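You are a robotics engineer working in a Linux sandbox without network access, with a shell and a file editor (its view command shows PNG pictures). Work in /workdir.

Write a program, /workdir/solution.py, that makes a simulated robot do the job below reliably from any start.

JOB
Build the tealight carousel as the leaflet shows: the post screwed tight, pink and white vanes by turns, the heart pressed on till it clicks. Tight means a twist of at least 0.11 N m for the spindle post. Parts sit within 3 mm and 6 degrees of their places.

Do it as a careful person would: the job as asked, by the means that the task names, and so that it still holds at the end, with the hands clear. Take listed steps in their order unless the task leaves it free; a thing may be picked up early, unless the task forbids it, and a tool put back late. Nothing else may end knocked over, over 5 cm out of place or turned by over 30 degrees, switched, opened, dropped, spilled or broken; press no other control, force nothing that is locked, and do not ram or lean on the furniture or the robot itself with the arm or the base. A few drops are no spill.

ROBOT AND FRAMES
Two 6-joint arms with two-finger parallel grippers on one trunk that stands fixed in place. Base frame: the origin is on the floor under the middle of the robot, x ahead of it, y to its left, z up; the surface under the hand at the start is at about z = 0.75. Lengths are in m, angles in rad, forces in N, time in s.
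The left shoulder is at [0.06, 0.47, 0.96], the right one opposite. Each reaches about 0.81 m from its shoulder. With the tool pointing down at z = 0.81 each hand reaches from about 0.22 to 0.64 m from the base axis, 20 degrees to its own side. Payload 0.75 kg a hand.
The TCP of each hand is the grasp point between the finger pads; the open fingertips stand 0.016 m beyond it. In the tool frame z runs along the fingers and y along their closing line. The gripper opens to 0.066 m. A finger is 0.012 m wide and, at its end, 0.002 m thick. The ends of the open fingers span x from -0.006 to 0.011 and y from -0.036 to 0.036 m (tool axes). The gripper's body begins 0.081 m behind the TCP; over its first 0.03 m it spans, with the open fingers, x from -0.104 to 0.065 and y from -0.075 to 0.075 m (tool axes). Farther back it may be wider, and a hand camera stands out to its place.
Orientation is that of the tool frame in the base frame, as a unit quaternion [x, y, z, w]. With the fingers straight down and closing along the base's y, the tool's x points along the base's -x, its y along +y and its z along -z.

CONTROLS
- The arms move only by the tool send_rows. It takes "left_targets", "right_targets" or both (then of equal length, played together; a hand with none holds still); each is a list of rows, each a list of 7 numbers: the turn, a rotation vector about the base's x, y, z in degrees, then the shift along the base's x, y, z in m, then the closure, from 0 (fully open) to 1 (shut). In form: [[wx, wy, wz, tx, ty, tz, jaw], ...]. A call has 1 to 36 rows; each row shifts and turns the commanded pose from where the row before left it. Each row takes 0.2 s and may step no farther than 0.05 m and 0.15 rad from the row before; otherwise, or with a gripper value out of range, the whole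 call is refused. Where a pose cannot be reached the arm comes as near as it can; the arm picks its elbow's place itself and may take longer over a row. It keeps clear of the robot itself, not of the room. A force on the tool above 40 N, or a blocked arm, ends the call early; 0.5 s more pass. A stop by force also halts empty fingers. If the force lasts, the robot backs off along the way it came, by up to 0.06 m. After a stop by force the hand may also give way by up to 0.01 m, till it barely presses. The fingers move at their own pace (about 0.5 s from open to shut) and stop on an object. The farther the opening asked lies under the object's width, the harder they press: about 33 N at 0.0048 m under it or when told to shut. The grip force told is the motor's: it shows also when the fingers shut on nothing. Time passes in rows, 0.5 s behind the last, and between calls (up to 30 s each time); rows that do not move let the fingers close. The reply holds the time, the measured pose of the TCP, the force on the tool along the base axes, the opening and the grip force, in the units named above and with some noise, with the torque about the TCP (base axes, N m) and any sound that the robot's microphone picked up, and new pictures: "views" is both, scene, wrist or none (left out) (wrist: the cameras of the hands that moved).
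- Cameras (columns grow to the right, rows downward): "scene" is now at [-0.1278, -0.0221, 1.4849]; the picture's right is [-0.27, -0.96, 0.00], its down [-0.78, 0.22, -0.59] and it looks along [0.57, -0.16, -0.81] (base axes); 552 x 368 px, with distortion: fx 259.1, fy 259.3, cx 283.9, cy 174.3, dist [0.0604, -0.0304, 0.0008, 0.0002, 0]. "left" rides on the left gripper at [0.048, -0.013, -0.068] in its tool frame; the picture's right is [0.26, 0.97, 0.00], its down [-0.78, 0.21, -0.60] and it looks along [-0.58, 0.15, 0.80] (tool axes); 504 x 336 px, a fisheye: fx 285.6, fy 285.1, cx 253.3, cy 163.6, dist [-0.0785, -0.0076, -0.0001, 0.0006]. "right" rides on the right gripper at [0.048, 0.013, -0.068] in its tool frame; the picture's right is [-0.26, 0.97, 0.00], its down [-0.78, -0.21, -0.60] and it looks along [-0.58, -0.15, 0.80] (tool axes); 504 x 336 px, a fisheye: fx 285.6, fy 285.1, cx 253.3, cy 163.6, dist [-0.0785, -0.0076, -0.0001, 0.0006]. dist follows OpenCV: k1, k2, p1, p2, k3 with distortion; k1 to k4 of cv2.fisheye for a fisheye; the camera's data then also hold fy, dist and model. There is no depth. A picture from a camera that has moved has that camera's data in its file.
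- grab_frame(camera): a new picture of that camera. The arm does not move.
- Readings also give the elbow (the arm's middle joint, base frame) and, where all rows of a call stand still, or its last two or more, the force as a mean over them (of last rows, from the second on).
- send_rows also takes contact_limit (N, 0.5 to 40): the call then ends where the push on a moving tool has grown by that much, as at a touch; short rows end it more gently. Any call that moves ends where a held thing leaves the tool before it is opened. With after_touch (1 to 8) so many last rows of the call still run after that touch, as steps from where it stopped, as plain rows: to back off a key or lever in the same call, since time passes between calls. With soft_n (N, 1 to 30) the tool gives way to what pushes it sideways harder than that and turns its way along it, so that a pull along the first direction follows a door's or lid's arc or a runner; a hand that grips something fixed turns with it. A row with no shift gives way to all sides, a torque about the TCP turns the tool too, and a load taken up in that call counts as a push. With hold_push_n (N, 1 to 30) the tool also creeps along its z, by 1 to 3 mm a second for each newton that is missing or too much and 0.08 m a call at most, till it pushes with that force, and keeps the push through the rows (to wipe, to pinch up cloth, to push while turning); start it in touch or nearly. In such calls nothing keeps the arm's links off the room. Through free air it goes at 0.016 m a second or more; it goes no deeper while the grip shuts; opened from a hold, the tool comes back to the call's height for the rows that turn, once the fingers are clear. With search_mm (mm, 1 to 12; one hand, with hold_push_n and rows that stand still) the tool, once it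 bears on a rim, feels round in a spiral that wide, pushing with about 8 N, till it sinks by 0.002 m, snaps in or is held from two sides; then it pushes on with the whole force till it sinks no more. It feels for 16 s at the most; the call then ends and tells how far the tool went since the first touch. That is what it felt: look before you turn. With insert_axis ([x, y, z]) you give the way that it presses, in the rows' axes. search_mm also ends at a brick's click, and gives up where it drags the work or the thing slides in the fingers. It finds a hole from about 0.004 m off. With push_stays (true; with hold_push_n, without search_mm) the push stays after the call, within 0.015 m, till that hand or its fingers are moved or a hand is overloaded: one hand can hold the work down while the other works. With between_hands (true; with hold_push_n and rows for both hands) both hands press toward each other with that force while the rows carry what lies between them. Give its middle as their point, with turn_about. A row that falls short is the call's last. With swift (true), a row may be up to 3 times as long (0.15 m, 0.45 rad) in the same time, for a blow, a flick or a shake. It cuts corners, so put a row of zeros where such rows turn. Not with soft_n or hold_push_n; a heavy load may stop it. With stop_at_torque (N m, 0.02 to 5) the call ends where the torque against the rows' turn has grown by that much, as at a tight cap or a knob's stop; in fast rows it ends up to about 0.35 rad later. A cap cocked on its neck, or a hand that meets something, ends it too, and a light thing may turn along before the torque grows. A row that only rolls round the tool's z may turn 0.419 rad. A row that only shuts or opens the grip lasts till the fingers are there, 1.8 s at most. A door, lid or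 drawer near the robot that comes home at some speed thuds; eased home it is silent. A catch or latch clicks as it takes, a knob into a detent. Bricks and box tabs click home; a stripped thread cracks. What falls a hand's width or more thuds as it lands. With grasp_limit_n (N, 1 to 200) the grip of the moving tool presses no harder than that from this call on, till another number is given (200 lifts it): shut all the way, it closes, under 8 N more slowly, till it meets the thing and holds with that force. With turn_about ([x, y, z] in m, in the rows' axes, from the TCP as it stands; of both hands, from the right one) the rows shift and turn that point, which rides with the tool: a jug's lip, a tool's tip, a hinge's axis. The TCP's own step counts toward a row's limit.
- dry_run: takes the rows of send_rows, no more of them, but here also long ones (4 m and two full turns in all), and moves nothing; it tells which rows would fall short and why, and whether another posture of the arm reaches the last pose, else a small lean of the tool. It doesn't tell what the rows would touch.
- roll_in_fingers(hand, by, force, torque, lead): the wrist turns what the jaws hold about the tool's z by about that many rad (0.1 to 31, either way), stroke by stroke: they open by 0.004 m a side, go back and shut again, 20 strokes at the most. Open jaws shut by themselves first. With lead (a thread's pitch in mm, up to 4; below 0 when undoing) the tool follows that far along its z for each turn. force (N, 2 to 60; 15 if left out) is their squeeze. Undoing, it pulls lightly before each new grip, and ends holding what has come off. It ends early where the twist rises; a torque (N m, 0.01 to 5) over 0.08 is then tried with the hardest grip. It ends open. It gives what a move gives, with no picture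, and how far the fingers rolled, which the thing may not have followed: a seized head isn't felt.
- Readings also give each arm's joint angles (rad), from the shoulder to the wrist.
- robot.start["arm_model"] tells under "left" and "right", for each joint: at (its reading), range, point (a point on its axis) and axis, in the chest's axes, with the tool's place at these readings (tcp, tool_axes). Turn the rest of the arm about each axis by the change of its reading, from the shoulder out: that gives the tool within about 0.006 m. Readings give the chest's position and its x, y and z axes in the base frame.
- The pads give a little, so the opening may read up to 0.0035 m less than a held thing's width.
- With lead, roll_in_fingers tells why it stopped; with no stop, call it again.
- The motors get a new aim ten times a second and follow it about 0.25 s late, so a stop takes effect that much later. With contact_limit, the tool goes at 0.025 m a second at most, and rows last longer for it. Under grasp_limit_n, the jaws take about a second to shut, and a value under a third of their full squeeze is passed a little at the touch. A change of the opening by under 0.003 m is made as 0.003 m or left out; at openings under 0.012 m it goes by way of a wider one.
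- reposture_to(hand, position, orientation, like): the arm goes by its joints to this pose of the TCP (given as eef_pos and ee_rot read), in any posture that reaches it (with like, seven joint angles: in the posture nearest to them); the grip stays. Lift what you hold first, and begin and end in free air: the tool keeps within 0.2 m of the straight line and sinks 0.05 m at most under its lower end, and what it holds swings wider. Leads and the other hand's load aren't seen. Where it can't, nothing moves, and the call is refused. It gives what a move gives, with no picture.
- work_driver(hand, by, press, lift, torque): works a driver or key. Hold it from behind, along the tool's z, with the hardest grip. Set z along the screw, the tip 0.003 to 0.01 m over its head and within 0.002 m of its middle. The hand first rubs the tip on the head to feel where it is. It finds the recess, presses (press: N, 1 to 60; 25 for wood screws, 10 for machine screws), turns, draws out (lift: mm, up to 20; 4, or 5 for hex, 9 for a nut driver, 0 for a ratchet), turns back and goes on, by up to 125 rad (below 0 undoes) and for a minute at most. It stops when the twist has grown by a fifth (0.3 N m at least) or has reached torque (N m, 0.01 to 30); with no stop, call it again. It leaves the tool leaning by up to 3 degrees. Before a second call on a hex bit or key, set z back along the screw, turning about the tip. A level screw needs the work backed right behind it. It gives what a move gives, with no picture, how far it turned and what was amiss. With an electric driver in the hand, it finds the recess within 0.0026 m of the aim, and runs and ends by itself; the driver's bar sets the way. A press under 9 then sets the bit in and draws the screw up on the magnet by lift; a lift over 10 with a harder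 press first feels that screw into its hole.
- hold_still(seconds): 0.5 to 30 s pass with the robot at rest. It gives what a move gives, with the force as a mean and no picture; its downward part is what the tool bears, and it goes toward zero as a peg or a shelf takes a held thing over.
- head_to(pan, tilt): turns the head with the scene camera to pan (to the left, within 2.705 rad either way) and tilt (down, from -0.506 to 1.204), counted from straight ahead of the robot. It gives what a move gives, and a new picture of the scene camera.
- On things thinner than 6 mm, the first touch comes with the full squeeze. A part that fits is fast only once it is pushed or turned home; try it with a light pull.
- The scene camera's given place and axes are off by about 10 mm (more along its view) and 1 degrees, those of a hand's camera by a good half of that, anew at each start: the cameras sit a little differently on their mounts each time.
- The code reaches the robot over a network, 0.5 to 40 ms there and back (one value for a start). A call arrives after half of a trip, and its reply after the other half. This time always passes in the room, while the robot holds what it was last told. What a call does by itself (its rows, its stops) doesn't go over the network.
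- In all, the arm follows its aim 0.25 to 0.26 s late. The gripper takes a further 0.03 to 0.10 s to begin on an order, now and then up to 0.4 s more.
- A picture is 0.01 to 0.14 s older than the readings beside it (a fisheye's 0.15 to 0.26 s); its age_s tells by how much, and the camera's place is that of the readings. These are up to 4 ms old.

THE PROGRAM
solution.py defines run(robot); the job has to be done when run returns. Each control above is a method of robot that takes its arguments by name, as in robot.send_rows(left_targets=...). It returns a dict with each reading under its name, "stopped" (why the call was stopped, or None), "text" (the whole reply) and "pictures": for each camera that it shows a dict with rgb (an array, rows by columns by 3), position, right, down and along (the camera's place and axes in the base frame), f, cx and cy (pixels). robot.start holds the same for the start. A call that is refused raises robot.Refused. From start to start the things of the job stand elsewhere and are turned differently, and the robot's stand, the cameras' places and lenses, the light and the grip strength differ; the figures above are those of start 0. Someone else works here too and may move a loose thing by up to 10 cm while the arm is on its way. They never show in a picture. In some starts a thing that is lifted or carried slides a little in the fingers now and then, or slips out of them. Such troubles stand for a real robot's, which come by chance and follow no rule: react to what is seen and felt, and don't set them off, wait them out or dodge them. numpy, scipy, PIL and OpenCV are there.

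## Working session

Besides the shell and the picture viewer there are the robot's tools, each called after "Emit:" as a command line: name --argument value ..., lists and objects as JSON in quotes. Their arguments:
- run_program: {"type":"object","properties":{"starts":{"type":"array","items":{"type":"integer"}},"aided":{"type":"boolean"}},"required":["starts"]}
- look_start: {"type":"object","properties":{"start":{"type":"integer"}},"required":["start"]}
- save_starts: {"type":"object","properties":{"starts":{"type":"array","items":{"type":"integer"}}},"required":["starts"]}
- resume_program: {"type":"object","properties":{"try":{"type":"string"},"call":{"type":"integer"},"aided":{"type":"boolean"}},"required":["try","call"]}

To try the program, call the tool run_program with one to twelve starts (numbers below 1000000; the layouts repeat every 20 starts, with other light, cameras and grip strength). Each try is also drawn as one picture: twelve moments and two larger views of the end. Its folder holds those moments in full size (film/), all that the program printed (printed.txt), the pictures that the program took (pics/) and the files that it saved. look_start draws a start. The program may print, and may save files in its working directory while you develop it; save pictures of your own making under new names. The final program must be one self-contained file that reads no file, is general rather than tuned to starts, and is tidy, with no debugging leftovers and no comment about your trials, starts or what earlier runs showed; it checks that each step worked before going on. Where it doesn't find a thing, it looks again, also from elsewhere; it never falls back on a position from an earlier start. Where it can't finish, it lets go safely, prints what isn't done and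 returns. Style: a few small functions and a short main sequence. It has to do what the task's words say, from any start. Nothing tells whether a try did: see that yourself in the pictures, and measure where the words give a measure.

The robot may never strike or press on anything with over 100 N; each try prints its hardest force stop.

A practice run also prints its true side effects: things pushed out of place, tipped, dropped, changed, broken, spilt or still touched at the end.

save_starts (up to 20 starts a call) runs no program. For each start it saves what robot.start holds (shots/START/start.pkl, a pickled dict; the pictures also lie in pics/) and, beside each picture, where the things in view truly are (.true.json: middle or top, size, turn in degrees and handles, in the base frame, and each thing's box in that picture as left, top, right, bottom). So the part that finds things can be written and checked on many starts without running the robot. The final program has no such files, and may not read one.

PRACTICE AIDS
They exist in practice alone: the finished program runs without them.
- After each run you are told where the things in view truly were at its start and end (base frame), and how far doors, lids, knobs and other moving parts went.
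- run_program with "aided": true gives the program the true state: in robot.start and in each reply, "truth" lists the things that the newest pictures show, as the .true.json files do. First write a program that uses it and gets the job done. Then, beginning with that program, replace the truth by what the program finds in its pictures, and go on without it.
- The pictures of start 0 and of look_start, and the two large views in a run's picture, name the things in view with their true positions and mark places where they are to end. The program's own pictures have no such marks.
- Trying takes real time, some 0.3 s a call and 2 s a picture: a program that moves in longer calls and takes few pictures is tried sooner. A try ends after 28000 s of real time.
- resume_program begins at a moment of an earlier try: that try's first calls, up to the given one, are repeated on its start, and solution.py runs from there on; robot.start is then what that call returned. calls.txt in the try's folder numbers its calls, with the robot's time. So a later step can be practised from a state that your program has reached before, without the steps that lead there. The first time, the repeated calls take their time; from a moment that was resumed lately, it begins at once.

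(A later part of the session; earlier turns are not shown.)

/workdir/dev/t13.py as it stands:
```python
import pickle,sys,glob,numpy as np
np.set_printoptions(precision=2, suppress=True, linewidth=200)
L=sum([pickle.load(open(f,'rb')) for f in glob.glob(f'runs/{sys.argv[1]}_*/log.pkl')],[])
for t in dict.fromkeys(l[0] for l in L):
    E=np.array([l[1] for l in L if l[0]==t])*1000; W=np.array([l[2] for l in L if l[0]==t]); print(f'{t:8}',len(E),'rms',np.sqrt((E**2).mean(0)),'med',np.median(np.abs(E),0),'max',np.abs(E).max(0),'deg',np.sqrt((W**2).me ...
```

```bash
cd /workdir; python dev/t13.py 012; head -22 runs/012_start1/log.txt | sed 's/  */ /g' | cut -c1-170
```

```text
swing    8 rms [1.79 2.   2.03] med [1.43 1.53 1.8 ] max [3.15 3.84 3.1 ] deg [0.22 0.26 0.26]
big0     8 rms [1.22 2.15 1.95] med [0.74 1.02 0.8 ] max [2.12 4.93 4.15] deg [0.21 0.25 0.3 ]
big1     8 rms [0.87 1.3  1.58] med [0.83 0.58 0.5 ] max [1.26 3.16 3.73] deg [0.27 0.27 0.25]
big2     8 rms [0.91 0.46 0.86] med [0.45 0.32 0.76] max [1.79 0.85 1.42] deg [0.3  0.26 0.29]
big3     8 rms [0.62 0.7  1.63] med [0.43 0.32 0.55] max [1.18 1.24 3.13] deg [0.25 0.18 0.23]
small0   24 rms [0.45 0.71 0.73] med [0.32 0.45 0.34] max [1.09 2.01 2.11] deg [0.24 0.38 0.31]
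small1   24 rms [0.56 0.59 0.74] med [0.19 0.45 0.43] max [1.62 1.64 2.05] deg [0.22 0.35 0.3 ]
small2   24 rms [0.54 0.73 0.74] med [0.28 0.56 0.3 ] max [1.31 1.53 2.15] deg [0.2  0.37 0.28]
down     32 rms [0.72 0.41 0.91] med [0.35 0.19 0.73] max [2.21 1.26 2.07] deg [0.19 0.33 0.28]
long     16 rms [2.98 0.81 4.65] med [3.05 0.6  3.71] max [4.62 1.55 7.43] deg [0.33 0.52 0.29]
wait     8 rms [2.4  0.73 3.49] med [2.3  0.68 3.11] max [3.49 1.15 5.63] deg [0.14 0.26 0.29]
swing [ 0.33 1.21 -1.72] [0.27 0.08 0.34]
big0 [ 0.77 -0.36 -0.41] [ 0.35 -0.03 0.42] [-0.12 0. -0.44 0.08 0.72 -0.23] [-0.12 -0.01 0.21 0.39 -0.51 -0.32] [0.31 0.68 0.57 0.28 0.18 0.38]
big1 [ 0.79 -0.89 0.48] [0.37 0.04 0.03] [ 0.08 0. -0.21 -0.23 0.55 0.39] [-0.04 -0.02 0.04 -0.21 -0.29 0.29] [0.31 0.68 0.57 0.26 0.18 0.36]
big2 [ 0.48 -0.85 0.57] [0.51 0.1 0.05] [ 0.08 0. 0. -0. 0.25 0.01] [-0.11 0. -0.08 0.13 -0.03 -0.11] [0.31 0.68 0.57 0.26 0.18 0.36]
big3 [ 0.11 -0.93 1.07] [ 0.48 0.23 -0.09] [ 0.1 0. 0. -0.11 0.19 0.13] [-0.04 -0.07 -0.01 -0.22 -0.04 0.23] [0.31 0.68 0.57 0.24 0.18 0.36]
small0 [ 0.06 -0.41 0.83] [0.41 0.14 0.02] [0.08 0. 0. 0. 0.05 0.01] [-0.05 -0.06 0.06 0.08 -0.17 -0.14] [0.31 0.68 0.57 0.24 0.18 0.36]
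small1 [-1.62 0.52 -0.76] [0.37 0.04 0.03] [ 0.06 -0.13 0.54 -0.12 -0.75 0.12] [ 0.03 -0.17 0.35 0.1 0.06 -0.02] [0.31 0.66 0.55 0.24 0.18 0.36]
small2 [-0.11 1.53 0.67] [ 0.21 -0.41 0.38] [-0.09 0.03 0. 0.17 -0.52 -0.36] [ 0.06 -0.03 -0.11 0.4 0.19 -0.3 ] [0.32 0.67 0.55 0.22 0.18 0.34]
small0 [0.47 2.01 1.04] [-0.04 -0.66 0.49] [-0.17 0.06 0. 0.01 -0.18 -0.15] [ 0.17 -0.08 0.03 0.06 -0.19 -0.01] [0.32 0.67 0.55 0.22 0.18 0.34]
small1 [-0.34 -0.67 -0.48] [-0.06 -0.42 0.43] [-0.21 0. 0.19 0.12 -0.13 -0.23] [-0.02 0.01 0.03 -0.19 0.07 0.04] [0.32 0.67 0.55 0.22 0.18 0.34]
small2 [ 0.3 -1.36 -0.06] [-0.17 -0.69 0.04] [ 0.1 0. 0. -0.21 -0.15 0.46] [-0.12 -0.03 0.08 -0.02 -0.18 0.08] [0.33 0.67 0.55 0.22 0.18 0.33]
small0 [-0.12 -0.89 0.35] [-0.27 -0.65 0.01] [ 0.32 0.07 0. -0.28 -0.05 0.43] [-0.05 -0.07 0.09 -0.15 -0.07 0.1 ] [0.33 0.67 0.55 0.22 0.18 0.33]
small1 [-0.31 -0.06 0.54] [-0.08 -0.57 0.3 ] [ 0. 0.07 -0.08 0.31 0.07 -0.46] [-0.01 -0.03 -0.11 0.1 0.27 -0.06] [0.33 0.67 0.54 0.21 0.16 0.33]
small2 [ 0.06 -0.15 0.64] [-0.12 -0.67 0.31] [ 0. 0. 0.18 0. -0.36 0. ] [-0.03 0.02 -0.19 0.09 0.25 -0.08] [0.33 0.67 0.56 0.21 0.18 0.33]
down [ 0.42 -0.11 0.84] [-0.12 -0.67 0.31] [ 0. 0.25 0. 0. -0.05 0. ] [ 0. -0.07 0.03 -0. -0.17 0. ] [0.33 0.67 0.56 0.21 0.18 0.33]
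down [ 0.8 -0.43 1.74] [-0.08 -0.57 0.3 ] [0. 0.26 0. 0. 0. 0. ] [-0.02 -0.07 -0.17 -0.04 0.07 0. ] [0.33 0.67 0.56 0.21 0.18 0.33]
down [-1.42 -0.17 -1.18] [ 0.07 -0.47 0.36] [ 0. 0. 0.76 0. -0.84 0. ] [-0. -0.05 0.24 0.14 0.07 -0.13] [0.33 0.67 0.54 0.21 0.18 0.33]
down [-0.16 -0.2 -0.86] [-0.12 -0.67 0.31] [ 0. 0.17 0. 0. -0.51 0. ] [ 0.01 0.06 0.04 -0.07 -0.04 0.09] [0.33 0.67 0.54 0.21 0.18 0.33]
long [-1.5 -0.38 -6.22] [0.49 0.03 0.44] [ 0. -1.66 -3.32 0. 5.23 0. ] [-0.05 0.38 0.29 0.12 0.01 -0.21] [0.33 0.69 0.54 0.21 0.18 0.33]
long [ 3.12 -1.55 5.14] [-0.29 -0.38 -0.01] [ 0.13 1.1 0.83 -0.46 -2.13 0.59] [-0.05 -0.08 -0.57 -0.43 0.04 0.34] [0.33 0.69 0.54 0.19 0.18 0.31]
wait [ 2.77 -1.15 4.83] [-0.15 -0.31 0.01] [ 0.13 1.1 0.83 -0.46 -2.13 0.59] [-0.03 -0.07 -0.6 -0.34 0.19 0.3 ] [0.33 0.69 0.54 0.19 0.18 0.31]
swing [-3.15 0.84 -1.79] [0.21 0.41 0.08] [ 0.13 1.1 0.83 -0.46 -2.13 0.59] [ 17.1 -16.97 23.25 0.47 19.05 -3.26] [0.33 0.69 0.54 0.19 0.18 0.31]
```

```bash
cd /workdir && wc -l src/*.py dev/*.py && cat src/a_geometry.py src/b_shapes.py
```

```text
   70 src/a_geometry.py
  135 src/b_shapes.py
  130 src/c_vision.py
  189 src/d_arm.py
  125 src/e_cell.py
   67 dev/ba.py
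   28 dev/base0.py
   53 dev/base1.py
   18 dev/lib.py
   27 dev/models.py
   12 dev/mont.py
   22 dev/plot.py
   19 dev/replay.py
   14 dev/t1.py
   19 dev/t10.py
   34 dev/t11.py
   10 dev/t12.py
    5 dev/t13.py
   21 dev/t2.py
   21 dev/t3.py
   22 dev/t4.py
   20 dev/t5.py
   31 dev/t6.py
   16 dev/t7.py
    7 dev/t8.py
   16 dev/t9.py
  163 dev/v0.py
   15 dev/wrap.py
   59 dev/x1.py
 1368 total
import itertools
from collections import namedtuple
from functools import lru_cache

import cv2
import numpy as np
from scipy.spatial.transform import Rotation

MM = 0.001
UP = np.array([0.0, 0.0, 1.0])


# ---------------------------------------------------------------- poses (4 x 4 matrices, angles in degrees)

def pose(position=(0, 0, 0), rotation=None):
    matrix = np.eye(4)
    matrix[:3, 3] = position
    if rotation is not None:
        matrix[:3, :3] = rotation
    return matrix


def shift(x=0.0, y=0.0, z=0.0):
    return pose((x, y, z))


def turn(axis, degrees):
    i, j = {"x": (1, 2), "y": (2, 0), "z": (0, 1)}[axis]
    c, s = np.cos(np.radians(degrees)), np.sin(np.radians(degrees))
    matrix = np.eye(4)
    matrix[i, i], matrix[i, j], matrix[j, i], matrix[j, j] = c, -s, s, c
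    return matrix


def inverse(a):
    return pose(-a[:3, :3].T @ a[:3, 3], a[:3, :3].T)


def place(a, points):
    return np.asarray(points) @ a[:3, :3].T + a[:3, 3]


def nudged(a, step):
    """The pose shifted by step[:3] and turned about its own origin by the rotation vector step[3:]."""
    return pose(a[:3, 3] + step[:3], cv2.Rodrigues(np.array(step[3:], float))[0] @ a[:3, :3])


def difference(a, b):
    """The step that nudges b into a."""
    return np.r_[a[:3, 3] - b[:3, 3], Rotation.from_matrix(a[:3, :3] @ b[:3, :3].T).as_rotvec()]


def unit(v):
    return v / np.maximum(np.linalg.norm(v, axis=-1, keepdims=True), 1e-12)


def heading(v):
    return np.degrees(np.arctan2(v[1], v[0]))


def angle(u, v):
    return np.degrees(np.arccos(np.clip(unit(u) @ unit(v), -1, 1)))


def wrap(degrees, period=360.0):
    return (degrees + period / 2) % period - period / 2


def ramp(x, low, high):
    return np.clip((x - low) / (high - low), 0, 1)


# ---------------------------------------------------------------- shapes (outlines in mm, results in m)

def circle(radius, sides=32, phase=0.0):
    a = np.radians(phase) + np.arange(sides) * 2 * np.pi / sides
    return radius * np.c_[np.cos(a), np.sin(a)]


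def box(x0, x1, y0, y1):
    return np.array([[x0, y0], [x1, y0], [x1, y1], [x0, y1]], float)


class Piece:
    """A convex body between two outlines, with points along its edges.

    A "solid" hides what is behind it, a "wall" does not, a "bore" is a wall seen from within
    and a "mark" is the rim of a hole in a top face. Edges without a colour are not looked for.
    """

    def __init__(self, outline, low, high, colour=None, at=np.eye(4), kind="solid", spacing=1.5, top=None):
        order = -1 if kind in ("bore", "mark") else 1
        lower, upper = (np.c_[ring, np.full(len(ring), z)][::order] for ring, z in ((outline, low), (outline if top is None else top, high)))
        sides = unit(np.cross(np.roll(upper, -1, 0) - lower, upper - np.roll(lower, -1, 0)))
        rows = []
        for i, side in enumerate(sides):
            edges = [(upper[i], upper[i + 1 - len(sides)], UP, side)]
            if kind != "mark":
                edges += [(lower[i], lower[i + 1 - len(sides)], -UP, side), (lower[i], upper[i], sides[i - 1], side)]
            for start, end, first, second in edges:
                count = max(1, round(np.linalg.norm(end - start) / spacing))
                rows += [(start + (end - start) * (k + 0.5) / count, unit(end - start), first, second) for k in range(count)]
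        rows = np.array(rows)
        self.points = place(at, rows[:, 0] * MM)
        self.tangent, self.first, self.second = (rows[:, k] @ at[:3, :3].T for k in (1, 2, 3))
        self.corners = place(at, np.r_[lower, upper] * MM)
        self.normals = np.r_[sides, [UP, -UP]] @ at[:3, :3].T
        self.extent = (self.normals @ self.corners.T).max(1)
        self.middle = self.corners.mean(0)
        self.radius = np.linalg.norm(self.corners - self.middle, axis=1).max()
        self.colour, self.kind = colour, kind

    def crossed(self, points, eye, margin):
        """Which of the lines from the points to the eye pass through the body."""
        aside = np.sum((self.middle - eye) ** 2) - (unit(points - eye) @ (self.middle - eye)) ** 2
        near = np.flatnonzero((aside < (self.radius + 2 * abs(margin)) ** 2) & (self.distance(eye) > 12 * MM))
        depth = self.extent + margin - points[near] @ self.normals.T
        rate = (eye - points[near]) @ self.normals.T
        t = depth / np.where(np.abs(rate) < 1e-9, 1e-9, rate)
        hit = np.zeros(len(points), bool)
        hit[near] = np.where(rate < 0, t, 0).max(1) < np.where(rate < 0, 1, t).min(1)
        return hit

    def distance(self, points):
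        return (points @ self.normals.T - self.extent).max(-1)


class Shape:
    def __init__(self, *pieces):
        self.bodies = [piece for piece in pieces if piece.kind in ("solid", "wall")]
        self.solids = [piece for piece in pieces if piece.kind == "solid"]
        for name in ("points", "tangent", "first", "second", "corners"):
            setattr(self, name, np.concatenate([getattr(piece, name) for piece in pieces]))
        self.colour = np.concatenate([[piece.colour or ""] * len(piece.points) for piece in pieces])
        self.marks = np.concatenate([[piece.kind == "mark"] * len(piece.points) for piece in pieces])
        self.middle = (self.corners.min(0) + self.corners.max(0)) / 2
        self.radius = np.linalg.norm(self.corners - self.middle, axis=1).max()

    def outline(self, eye):
        """The edge points that stand out against something of another colour."""
        first, second = (np.einsum("ij,ij->i", normal, eye - self.points) > 0 for normal in (self.first, self.second))
        seen = np.flatnonzero(np.where(self.marks, first, first != second) & (self.colour != ""))
        for solid in self.solids:
            alike = (self.colour[seen] == solid.colour) & ~self.marks[seen]
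            seen = seen[~solid.crossed(self.points[seen] + (self.points[seen] - eye) * alike[:, None], eye, -0.05 * MM)]
        return seen

    def hides(self, points, eye, margin):
        return np.any([solid.crossed(points, eye, margin) for solid in self.solids], 0)


def clearance(a, a_pose, b, b_pose, enough):
    """The gap between two shapes, up to enough; below zero where they overlap."""
    to_b = inverse(b_pose) @ a_pose
    if np.linalg.norm(place(to_b, a.middle) - b.middle) > a.radius + b.radius + enough:
        return enough
    middles, radii = place(to_b, [p.middle for p in a.bodies]), np.array([p.radius for p in a.bodies])
    for other in b.bodies:
        for k in np.flatnonzero(other.distance(middles) - radii < enough):
            own = a.bodies[k]
            enough = min(enough, other.distance(place(to_b, own.points)).min(), own.distance(place(inverse(to_b), other.points)).min())
    return enough


def vane_shape(colour):
    half = np.array([(26, 4), (40.3, 17), (68, 20.8), (76, 12)])
    return Shape(Piece(box(-3.5, 3.5, -3.5, 3.5), -13, 0, "beige"), Piece(box(-4.2, 27.7, -4.8, 4.8), 0, 12.6, colour),
                 Piece(np.r_[half * [1, -1], half[::-1]], -0.9, 0.9, colour, shift(z=6.4 * MM) @ turn("x", 28)))


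@lru_cache(None)
def hand_shape(gap_mm):
    """The gripper in its tool frame. Only the fingers' edges are looked for."""
    pieces = [Piece(box(-30, 28, -75, 75), -110, -72, spacing=6), Piece(box(-40, 38, -36, 36), -140, -76, spacing=6),
              Piece(box(36, 63, -26, 26), -102, -70, spacing=6), Piece(box(-111, -40, -23, 23), -145, -95, spacing=6),
              Piece(box(-32, 30, -36, 36), -230, -140, spacing=10)]
    for sign in (1, -1):
        def section(x0, x1, y0, y1):
            return box(x0, x1, *sorted((sign * (gap_mm / 2 + y0), sign * (gap_mm / 2 + y1))))

        pieces += [Piece(section(-21.3, 19.3, 5.3, 25.7), -40, 14.9, "dark", top=section(-1.55, 8.3, -0.15, 1.75)),
                   Piece(section(-29, 33, 6, 32), -66, -39, spacing=4, top=section(-22, 24, 5, 29))]
    return Shape(*pieces)


RINGS = [turn("z", 45 + 90 * k) @ shift(54 * MM, 0, 16 * MM) for k in range(4)]
BLOCKS = [shift(-70 * MM, y * MM) for y in (-294, -232, -170, 170, 232, 294)]
SOCKETS = [turn("z", 60 * k) @ shift(21 * MM, 0, 18 * MM) for k in range(6)]
KIT = Shape(
    Piece(box(-190, 150, -380, 380), -0.02, 0, "teal", kind="wall", spacing=8),
    Piece(circle(84, 64), 0, 15, "grey", spacing=4), Piece(circle(83, 64), 15, 16, "grey", spacing=4),
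    Piece(circle(11), 16, 20.3, "gold"), Piece(circle(4, 16), 20.3, 32.3, "gold"),
    *[Piece(circle(r), 0, 6.4, "gold", at, kind) for at in RINGS for r, kind in ((22.6, "wall"), (20, "bore"))],
    *[Piece(box(-w, w, -w, w), 0, 20, "beige", at, kind) for at in BLOCKS for w, kind in ((12.3, "solid"), (3.75, "mark"))])
TEALIGHT = Shape(Piece(circle(19, 48), 0, 16, "grey", spacing=2.5), Piece(circle(0.8, 4), 16, 23))
POST = Shape(Piece(circle(11.8), 0, 15.3, "gold"), Piece(circle(6.7), 15.3, 76.7, "gold"), Piece(circle(12.1), 76.7, 95.4, "gold"),
             Piece(circle(2.8, 16), 95.4, 137, "any"))
HUB = Shape(Piece(circle(33, 6, 30), 0, 18, "brown"), Piece(circle(3.5, 16), 0, 18, "brown", kind="mark"),
            *[Piece(box(-3.82, 3.82, -3.82, 3.82), -18, 0, "brown", at, "mark") for at in SOCKETS])
HEART = Shape(Piece(circle(7.9, 24), 0, 18, "gold"),
              *[Piece(outline, -6.2, 6.2, "pink", turn("x", 90)) for outline in (
                  circle(7.3, 24) + [7.6, 35.1], circle(7.3, 24) + [-7.6, 35.1], [(0, 18.3), (12.3, 29.1), (0, 35.1), (-12.3, 29.1)])])
VANES = {colour: vane_shape(colour) for colour in ("pink", "white")}
ROOM = Shape(Piece(box(-190, 150, -380, 380), -30, 0, spacing=100), Piece(box(-400, 500, -600, 600), -200, -9, spacing=200),
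             Piece(box(235, 400, -280, 280), -9, 275, spacing=30))
```

```bash
cd /workdir && cat src/c_vision.py src/d_arm.py
```

```text
# ---------------------------------------------------------------- pictures

def colour_maps(rgb):
    """How much each pixel looks like each material."""
    r, g, b = cv2.split(cv2.GaussianBlur(rgb, (0, 0), 0.7))
    total = r + g + b + 30
    red, yellow, light = (r - g) / total, (g - b) / total, (r + g + b) / 3
    neutral = 1 - ramp(np.hypot(red, yellow), 0.04, 0.08)
    return dict(
        pink=ramp(red, 0.04, 0.12) * ramp(-yellow, -0.01, 0.02),
        gold=ramp(yellow, 0.06, 0.14),
        beige=ramp(yellow, 0.02, 0.06) * ramp(red, -0.04, 0.0),
        brown=ramp(red, 0.02, 0.08) * ramp(yellow, -0.01, 0.02) * ramp(-light, -200, -160),
        white=neutral * ramp(light, 60, 110),
        grey=ramp(red, -0.09, -0.05),
        teal=ramp(-red, 0.04, 0.09),
        dark=neutral * ramp(-light, -130, -90),
        any=np.ones_like(r))


def sample(image, pixels):
    pixels = pixels.astype(np.float32)
    return cv2.remap(image, pixels[..., 0], pixels[..., 1], cv2.INTER_LINEAR, borderMode=cv2.BORDER_REPLICATE)


class View:
    """A picture, the pose of its camera and the things (shape, pose) that may stand in the way."""

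    def __init__(self, picture, at, screens=()):
        self.rgb = picture["rgb"].astype(np.float32)
        self.maps = colour_maps(self.rgb)
        self.focal = np.array([picture["f"], picture["fy"]])
        self.centre = np.array([picture["cx"], picture["cy"]])
        self.lens, self.fisheye = picture["dist"], picture["model"] == "fisheye"
        self.pose, self.screens = at, list(screens)

    def pixels(self, local):
        """Where points given in the camera's frame appear."""
        off = np.maximum(np.hypot(local[..., 0], local[..., 1]), 1e-9)
        theta = np.minimum(np.arctan2(off, local[..., 2]), 1.5 if self.fisheye else 1.0)
        r, terms = (theta, self.lens[:4]) if self.fisheye else (np.tan(theta), self.lens[:2])
        return self.centre + self.focal * local[..., :2] * (r * np.polyval(np.r_[terms[::-1], 1], r * r) / off)[..., None]

    def project(self, points):
        return self.pixels(place(inverse(self.pose), points))

    def inside(self, pixels):
        framed = np.all((pixels > 3) & (pixels < np.array(self.rgb.shape[1::-1]) - 4), -1)
        return framed & (np.linalg.norm((pixels - self.centre) / self.focal, axis=-1) < 0.97)

    def shows(self, points, screens=()):
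        seen = self.inside(self.project(points))
        for shape, at in [*self.screens, *screens]:
            back = inverse(at)
            seen[seen] = ~shape.hides(place(back, points[seen]), place(back, self.pose[:3, 3]), 0.7 * MM)
        return seen


def find_edges(view, shape, at, seen, reach):
    """Looks across the expected edges for the real ones: their pixels, normals and weights."""
    local = inverse(view.pose) @ at
    points, marks = shape.points[seen], shape.marks[seen, None]
    pixels = view.pixels(place(local, points))
    along = view.pixels(place(local, points + 1e-4 * shape.tangent[seen])) - pixels
    outward = view.pixels(place(local, points + 1e-4 * (shape.first[seen] * ~marks + shape.second[seen]))) - pixels
    normal = unit(along[:, ::-1] * [1, -1])
    normal *= np.sign(np.einsum("ij,ij->i", normal, outward) + 1e-12)[:, None]
    offsets = np.arange(-reach - 3, reach + 4)
    lines = pixels[:, None] + offsets[:, None] * normal[:, None]
    rgb, member = sample(view.rgb, lines), np.zeros(lines.shape[:2], np.float32)
    for colour in set(shape.colour[seen]):
        rows = shape.colour[seen] == colour
        member[rows] = sample(view.maps[colour], lines[rows])

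    def moved(values, by):
        return values[:, 3 + by:4 + by + 2 * reach]

    step = moved(rgb, -1) - moved(rgb, 1) + 0.5 * (moved(rgb, -2) - moved(rgb, 2))
    contrast = np.linalg.norm(step, axis=2)
    peak = (contrast >= np.roll(contrast, 1, 1)) & (contrast >= np.roll(contrast, -1, 1))
    within, without = np.maximum(moved(member, -2), moved(member, -3)), np.minimum(moved(member, 2), moved(member, 3))
    score = within * np.where(marks, step.sum(2) > 0, 1 - 0.85 * without) * np.minimum(contrast, 150) * peak
    best = np.argmax(score * np.exp(-0.5 * (offsets[3:-3] / (0.8 * reach)) ** 2), 1)
    rows = np.arange(len(seen))
    window = rgb[rows[:, None], best[:, None] + np.arange(1, 6)]
    slope = np.maximum(np.einsum("ijk,ik->ij", window[:, :-1] - window[:, 1:], unit(step[rows, best])), 0) ** 1.5
    offset = best - reach + slope @ [-1.5, -0.5, 0.5, 1.5] / (slope.sum(1) + 1e-6)
    return pixels + offset[:, None] * normal, normal, ramp(score[rows, best], 12, 50)


Fit = namedtuple("Fit", "pose doubt support count")


def fit(views, shape, guess, doubt, reaches=(8, 5, 3, 2), screens=()):
    """Lays the shape's edges on those in the pictures. doubt is the covariance of the guess."""
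    at, stiffness = guess, np.linalg.inv(doubt)
    for reach in reaches:
        found = []
        for view in views:
            seen = shape.outline((inverse(at) @ view.pose)[:3, 3])
            seen = seen[view.shows(place(at, shape.points[seen]), screens)]
            if len(seen) > 3:
                found.append((view, shape.points[seen], *find_edges(view, shape, at, seen, reach)))
        if not found:
            return Fit(guess, doubt, 0.0, 0)

        def misses(trial):
            return np.concatenate([np.einsum("ij,ij->i", v.project(place(trial, p)) - pixels, n) for v, p, pixels, n, _ in found])

        weight = np.concatenate([f[4] for f in found])
        share = np.concatenate([np.full(len(f[4]), 1 / (0.5 + f[4].sum() / 150)) for f in found])
        miss = misses(at)
        slopes = np.array([misses(nudged(at, 1e-5 * axis)) - miss for axis in np.eye(6)]).T / 1e-5
        for scale in np.maximum(0.5, reach / np.array([2, 4, 8, 16])):
            trust = weight * share / (1 + (miss / scale) ** 2) / max(1, scale) ** 2
            information = slopes.T @ (slopes * trust[:, None]) + stiffness
            at = nudged(at, -np.linalg.solve(information, slopes.T @ (trust * miss) + stiffness @ difference(at, guess)))
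            miss = misses(at)
    return Fit(at, np.linalg.inv(information), np.mean(weight * (np.abs(miss) < 1.2)), len(miss))


def spread(mm, degrees):
    """The covariance of a pose that is known to about so many mm and degrees."""
    return np.diag(np.r_[np.broadcast_to(mm, 3) * MM, np.radians(np.broadcast_to(degrees, 3))] ** 2)


def camera_of(picture):
    return pose(picture["position"], Rotation.from_matrix(np.c_[picture["right"], picture["down"], picture["along"]]).as_matrix())


# ---------------------------------------------------------------- the arms

SHOULDERS = {"left": np.array([0.06, 0.47, 0.96]), "right": np.array([0.06, -0.47, 0.96])}
UPPER_ARM, FOREARM, HAND = 0.30594, 0.3, 0.1997
OPEN = 0.066
PAD = np.array([3.4, 0.0, 12.0]) * MM


def aim(azimuth, tilt, roll=0.0):
    """A tool that points down, swung by tilt towards azimuth."""
    return turn("z", azimuth) @ turn("y", 180 - tilt) @ turn("z", roll)


def forward(side, q):
    return (pose(SHOULDERS[side]) @ turn("z", q[0]) @ turn("y", q[1]) @ shift(z=UPPER_ARM) @ turn("y", q[2]) @ shift(z=FOREARM)
            @ turn("z", q[3]) @ turn("y", q[4]) @ turn("z", q[5]) @ shift(z=HAND))


def joints(side, tool):
    wrist = place(tool, [0, 0, -HAND]) - SHOULDERS[side]
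    elbow = np.arccos(np.clip((wrist @ wrist - UPPER_ARM ** 2 - FOREARM ** 2) / (2 * UPPER_ARM * FOREARM), -1, 1))
    lean = np.arctan2(np.hypot(*wrist[:2]), wrist[2]) - np.arctan2(FOREARM * np.sin(elbow), UPPER_ARM + FOREARM * np.cos(elbow))
    rest = turn("y", -np.degrees(lean + elbow)) @ turn("z", -heading(wrist)) @ tool
    twists = np.arctan2(rest[1, 2], rest[0, 2]), np.arctan2(rest[2, 1], -rest[2, 0])
    return np.r_[heading(wrist), np.degrees([lean, elbow, twists[0], np.arccos(min(rest[2, 2], 1)), twists[1]])]


def weight_on(q):
    """Roughly the torque (N m) with which the arm's own weight turns each joint."""
    s = np.sin(np.radians([q[1], q[1] + q[2], q[3], q[4]]))
    c = np.cos(np.radians([q[1], q[1] + q[2], q[3], q[4]]))
    elbow = 3.7 * s[1] + 0.8 * (s[1] * c[3] + c[1] * c[2] * s[3])
    return np.array([0, 6.1 * s[0] + elbow, elbow, -0.8 * s[1] * s[2] * s[3], 0.8 * (s[1] * c[2] * c[3] + c[1] * s[3]), 0])


class Calibration:
    """Where a tool and its camera truly are on the board, given the readings. Learned from every picture.

    The state holds the errors of the shoulder's place, the joints' zeros and their sag, of the camera's mount,
    and what is left over in the present posture.
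    """

    LEFT_OVER = np.diag(spread(0.3, 0.06))

    def __init__(self, side, board, mount):
        self.side, self.root, self.mount = side, inverse(board) @ pose(SHOULDERS[side]), mount
        self.state, self.pictures = np.zeros(30), 0
        self.doubt = np.diag(np.r_[np.diag(spread((20, 20, 4), (0.4, 0.4, 2))), np.square([0.1, 1.5, 1.5, 3, 3, 4]),
                                   np.square([0.01, 0.1, 0.15, 0.5, 0.5, 0.01]), np.diag(spread(7, 0.9)), self.LEFT_OVER])

    def tool(self, q, state=None):
        x = self.state if state is None else state
        arm = pose(-SHOULDERS[self.side]) @ forward(self.side, q + x[6:12] + x[12:18] * weight_on(q))
        return nudged(nudged(self.root, x[:6]) @ arm, x[24:])

    def lens(self, state=None):
        return nudged(self.mount, (self.state if state is None else state)[18:24])

    def joints(self, tool):
        x = self.state
        q = joints(self.side, pose(SHOULDERS[self.side]) @ inverse(nudged(self.root, x[:6])) @ nudged(tool, -x[24:])) - x[6:12]
        return q - x[12:18] * weight_on(q)

    def forget(self, degrees):
        kept = np.r_[np.ones(24), np.full(6, np.exp(-degrees / 40))]
        self.state, self.doubt = self.state * kept, self.doubt * np.outer(kept, kept)
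        self.doubt[24:, 24:] += np.diag(self.LEFT_OVER) * (1 - kept[-1] ** 2)

    def learn(self, view, shape, camera, reaches, at=np.eye(4)):
        """Corrects the state by a known shape; camera(state) is the camera's pose in that shape's frame."""
        view.pose = camera(self.state)
        slopes = np.array([difference(view.pose @ inverse(camera(self.state + 1e-5 * axis)), np.eye(4)) for axis in np.eye(30)]).T / 1e-5
        expected = slopes @ self.doubt @ slopes.T
        found = fit([view], shape, at, expected, reaches)
        if found.support > 0.3 and found.count > 40:
            gain = self.doubt @ slopes.T @ np.linalg.inv(expected)
            self.state = self.state + gain @ difference(found.pose, np.eye(4))
            self.doubt = self.doubt - gain @ (expected - found.doubt) @ gain.T
        view.pose = camera(self.state)
        return found


def sag(q):
    """How far (degrees) the arm's weight pulls each joint off its command."""
    return weight_on(q) * [0, 0.16, 0.16, 0.7, 0.55, 0]


def best_shift(cost):
    """The shift of up to about 2 cm with the least cost, found on ever finer grids."""
    best = np.zeros(3)
    for size in (2.5 * MM, 0.8 * MM, 0.2 * MM, 0.05 * MM):
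        trials = best + size * np.mgrid[-6:7, -6:7, -6:7].reshape(3, -1).T
        best = trials[np.argmin(cost(trials))]
    return best


class Arm:
    def __init__(self, robot, side, board):
        self.robot, self.side, self.jaw = robot, side, 0.0
        self.read(robot.start)
        self.command = forward(side, self.q - sag(self.q))
        self.play, self.ways = np.array([0.32, 0.68, 0.55, 0.3, 0.16, 0.4]), np.zeros(6)
        self.calibration = Calibration(side, board, inverse(self.reading) @ camera_of(robot.start["pictures"][side]))
        self.shoulder = self.calibration.root[:3, 3]

    def read(self, reply):
        self.reply, self.gap = reply, reply[self.side + "_finger_gap"]
        self.reading = pose(reply[self.side + "_eef_pos"], Rotation.from_quat(reply[self.side + "_ee_rot"]).as_matrix())
        self.q = joints(self.side, self.reading)

    @property
    def tool(self):
        return self.calibration.tool(self.q)

    @property
    def shape(self):
        return hand_shape(round(self.gap / MM * 2) / 2)

    def send(self, commands, **options):
        """Plays commanded poses as rows. Returns whether all of them ran."""
        start, rows = self.q, []
        for command in commands:
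            step = difference(command, self.command)
            count = int(max(np.linalg.norm(step[:3]) / 0.048, np.linalg.norm(step[3:]) / 0.145)) + 1
            rows += [[*np.degrees(step[3:] / count).round(6).tolist(), *(step[:3] / count).tolist(), self.jaw]] * count
            self.command = command
        for k in range(0, len(rows), 36):
            self.read(self.robot.send_rows(**{self.side + "_targets": rows[k:k + 36]}, **options))
            if self.reply["stopped"]:
                self.command = forward(self.side, self.q - sag(self.q))
                break
        self.calibration.forget(np.linalg.norm(self.q - start))
        return not self.reply["stopped"]

    def correct(self, ways, misses, gain):
        """Joints that were pushed show where the command truly stands, and on turning back how wide their play is."""
        self.command = forward(self.side, joints(self.side, self.command) + gain * misses * np.abs(ways))
        self.ways = np.where(ways, ways, self.ways)

    def swing(self, path):
        """Runs through joint angles, each joint led by its play, and rests in the middle of the play."""
        last, commands = self.q, []
        for goal in path:
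            stride = difference(forward(self.side, goal), forward(self.side, last))
            count = int(max(np.linalg.norm(stride[:3]) / 0.035, np.abs(goal - last).max() / 5.5)) + 1
            ways = np.sign(goal - last) * (np.abs(goal - last) > 0.15)
            commands += [q - sag(q) + ways * self.play for q in np.linspace(last, goal, count + 1)[1:]]
            last = goal
        commands += [commands[-1]] * 2 + [last - sag(last)]
        if self.send([forward(self.side, q) for q in commands]):
            self.correct(ways, self.q - last, 0.9)
        return not self.reply["stopped"]

    def slide(self, offset, point=PAD, pace=0.006, learn=True):
        """Shifts a point of the tool along a straight line. The command does not turn, which keeps the motors' aim steady."""
        q, command, commands = self.q, self.command, []
        start = place(self.calibration.tool(q), point)
        count = int(np.linalg.norm(offset) / pace) + 1
        for k in range(1, count + 1):
            here = place(self.calibration.tool(q), point)
            lever = np.array([place(self.calibration.tool(q + axis / 100), point) - here for axis in np.eye(6)]) * 100
            slack = joints(self.side, command) + sag(q) - q
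            rates = np.array([joints(self.side, pose(MM * axis) @ command) + sag(q) - q - slack for axis in np.eye(3)]) / MM

            def moves(shifts):
                pull = slack + shifts @ rates
                return pull - np.clip(pull, -self.play, self.play)

            def tension(shifts):
                return (((slack + shifts @ rates) / self.play) ** 4).sum(-1)

            wanted = start + np.multiply(offset, k / count) - here
            step = best_shift(lambda s: ((moves(s) @ lever - wanted) ** 2).sum(-1) / MM ** 2 + 0.02 * (moves(s) ** 2).sum(-1) + 1e-4 * tension(s))
            command, moved = pose(step) @ command, moves(step)
            q, slack = q + moved, slack + step @ rates - moved
            commands.append(command)
        ways, before = np.sign(moved) * (np.abs(moved) > 0.005), self.q
        done = self.send(commands + [command] * 2 + [pose(best_shift(tension)) @ command])
        if done and learn:
            self.play -= 0.1 * (ways * self.ways < 0) * np.clip(ways * (self.q - q), -0.2, 0.2)
            self.correct(np.where(np.abs(self.q - q) > 0.12, np.sign(self.q - before), ways), self.q - q, 0.6)
        self.dbg = (before, q, ways)
        return done

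    def grip(self, gap, force=200):
        self.jaw = float(np.clip(1 - gap / OPEN, 0, 1))
        self.send([self.command] * 2, grasp_limit_n=force)
```

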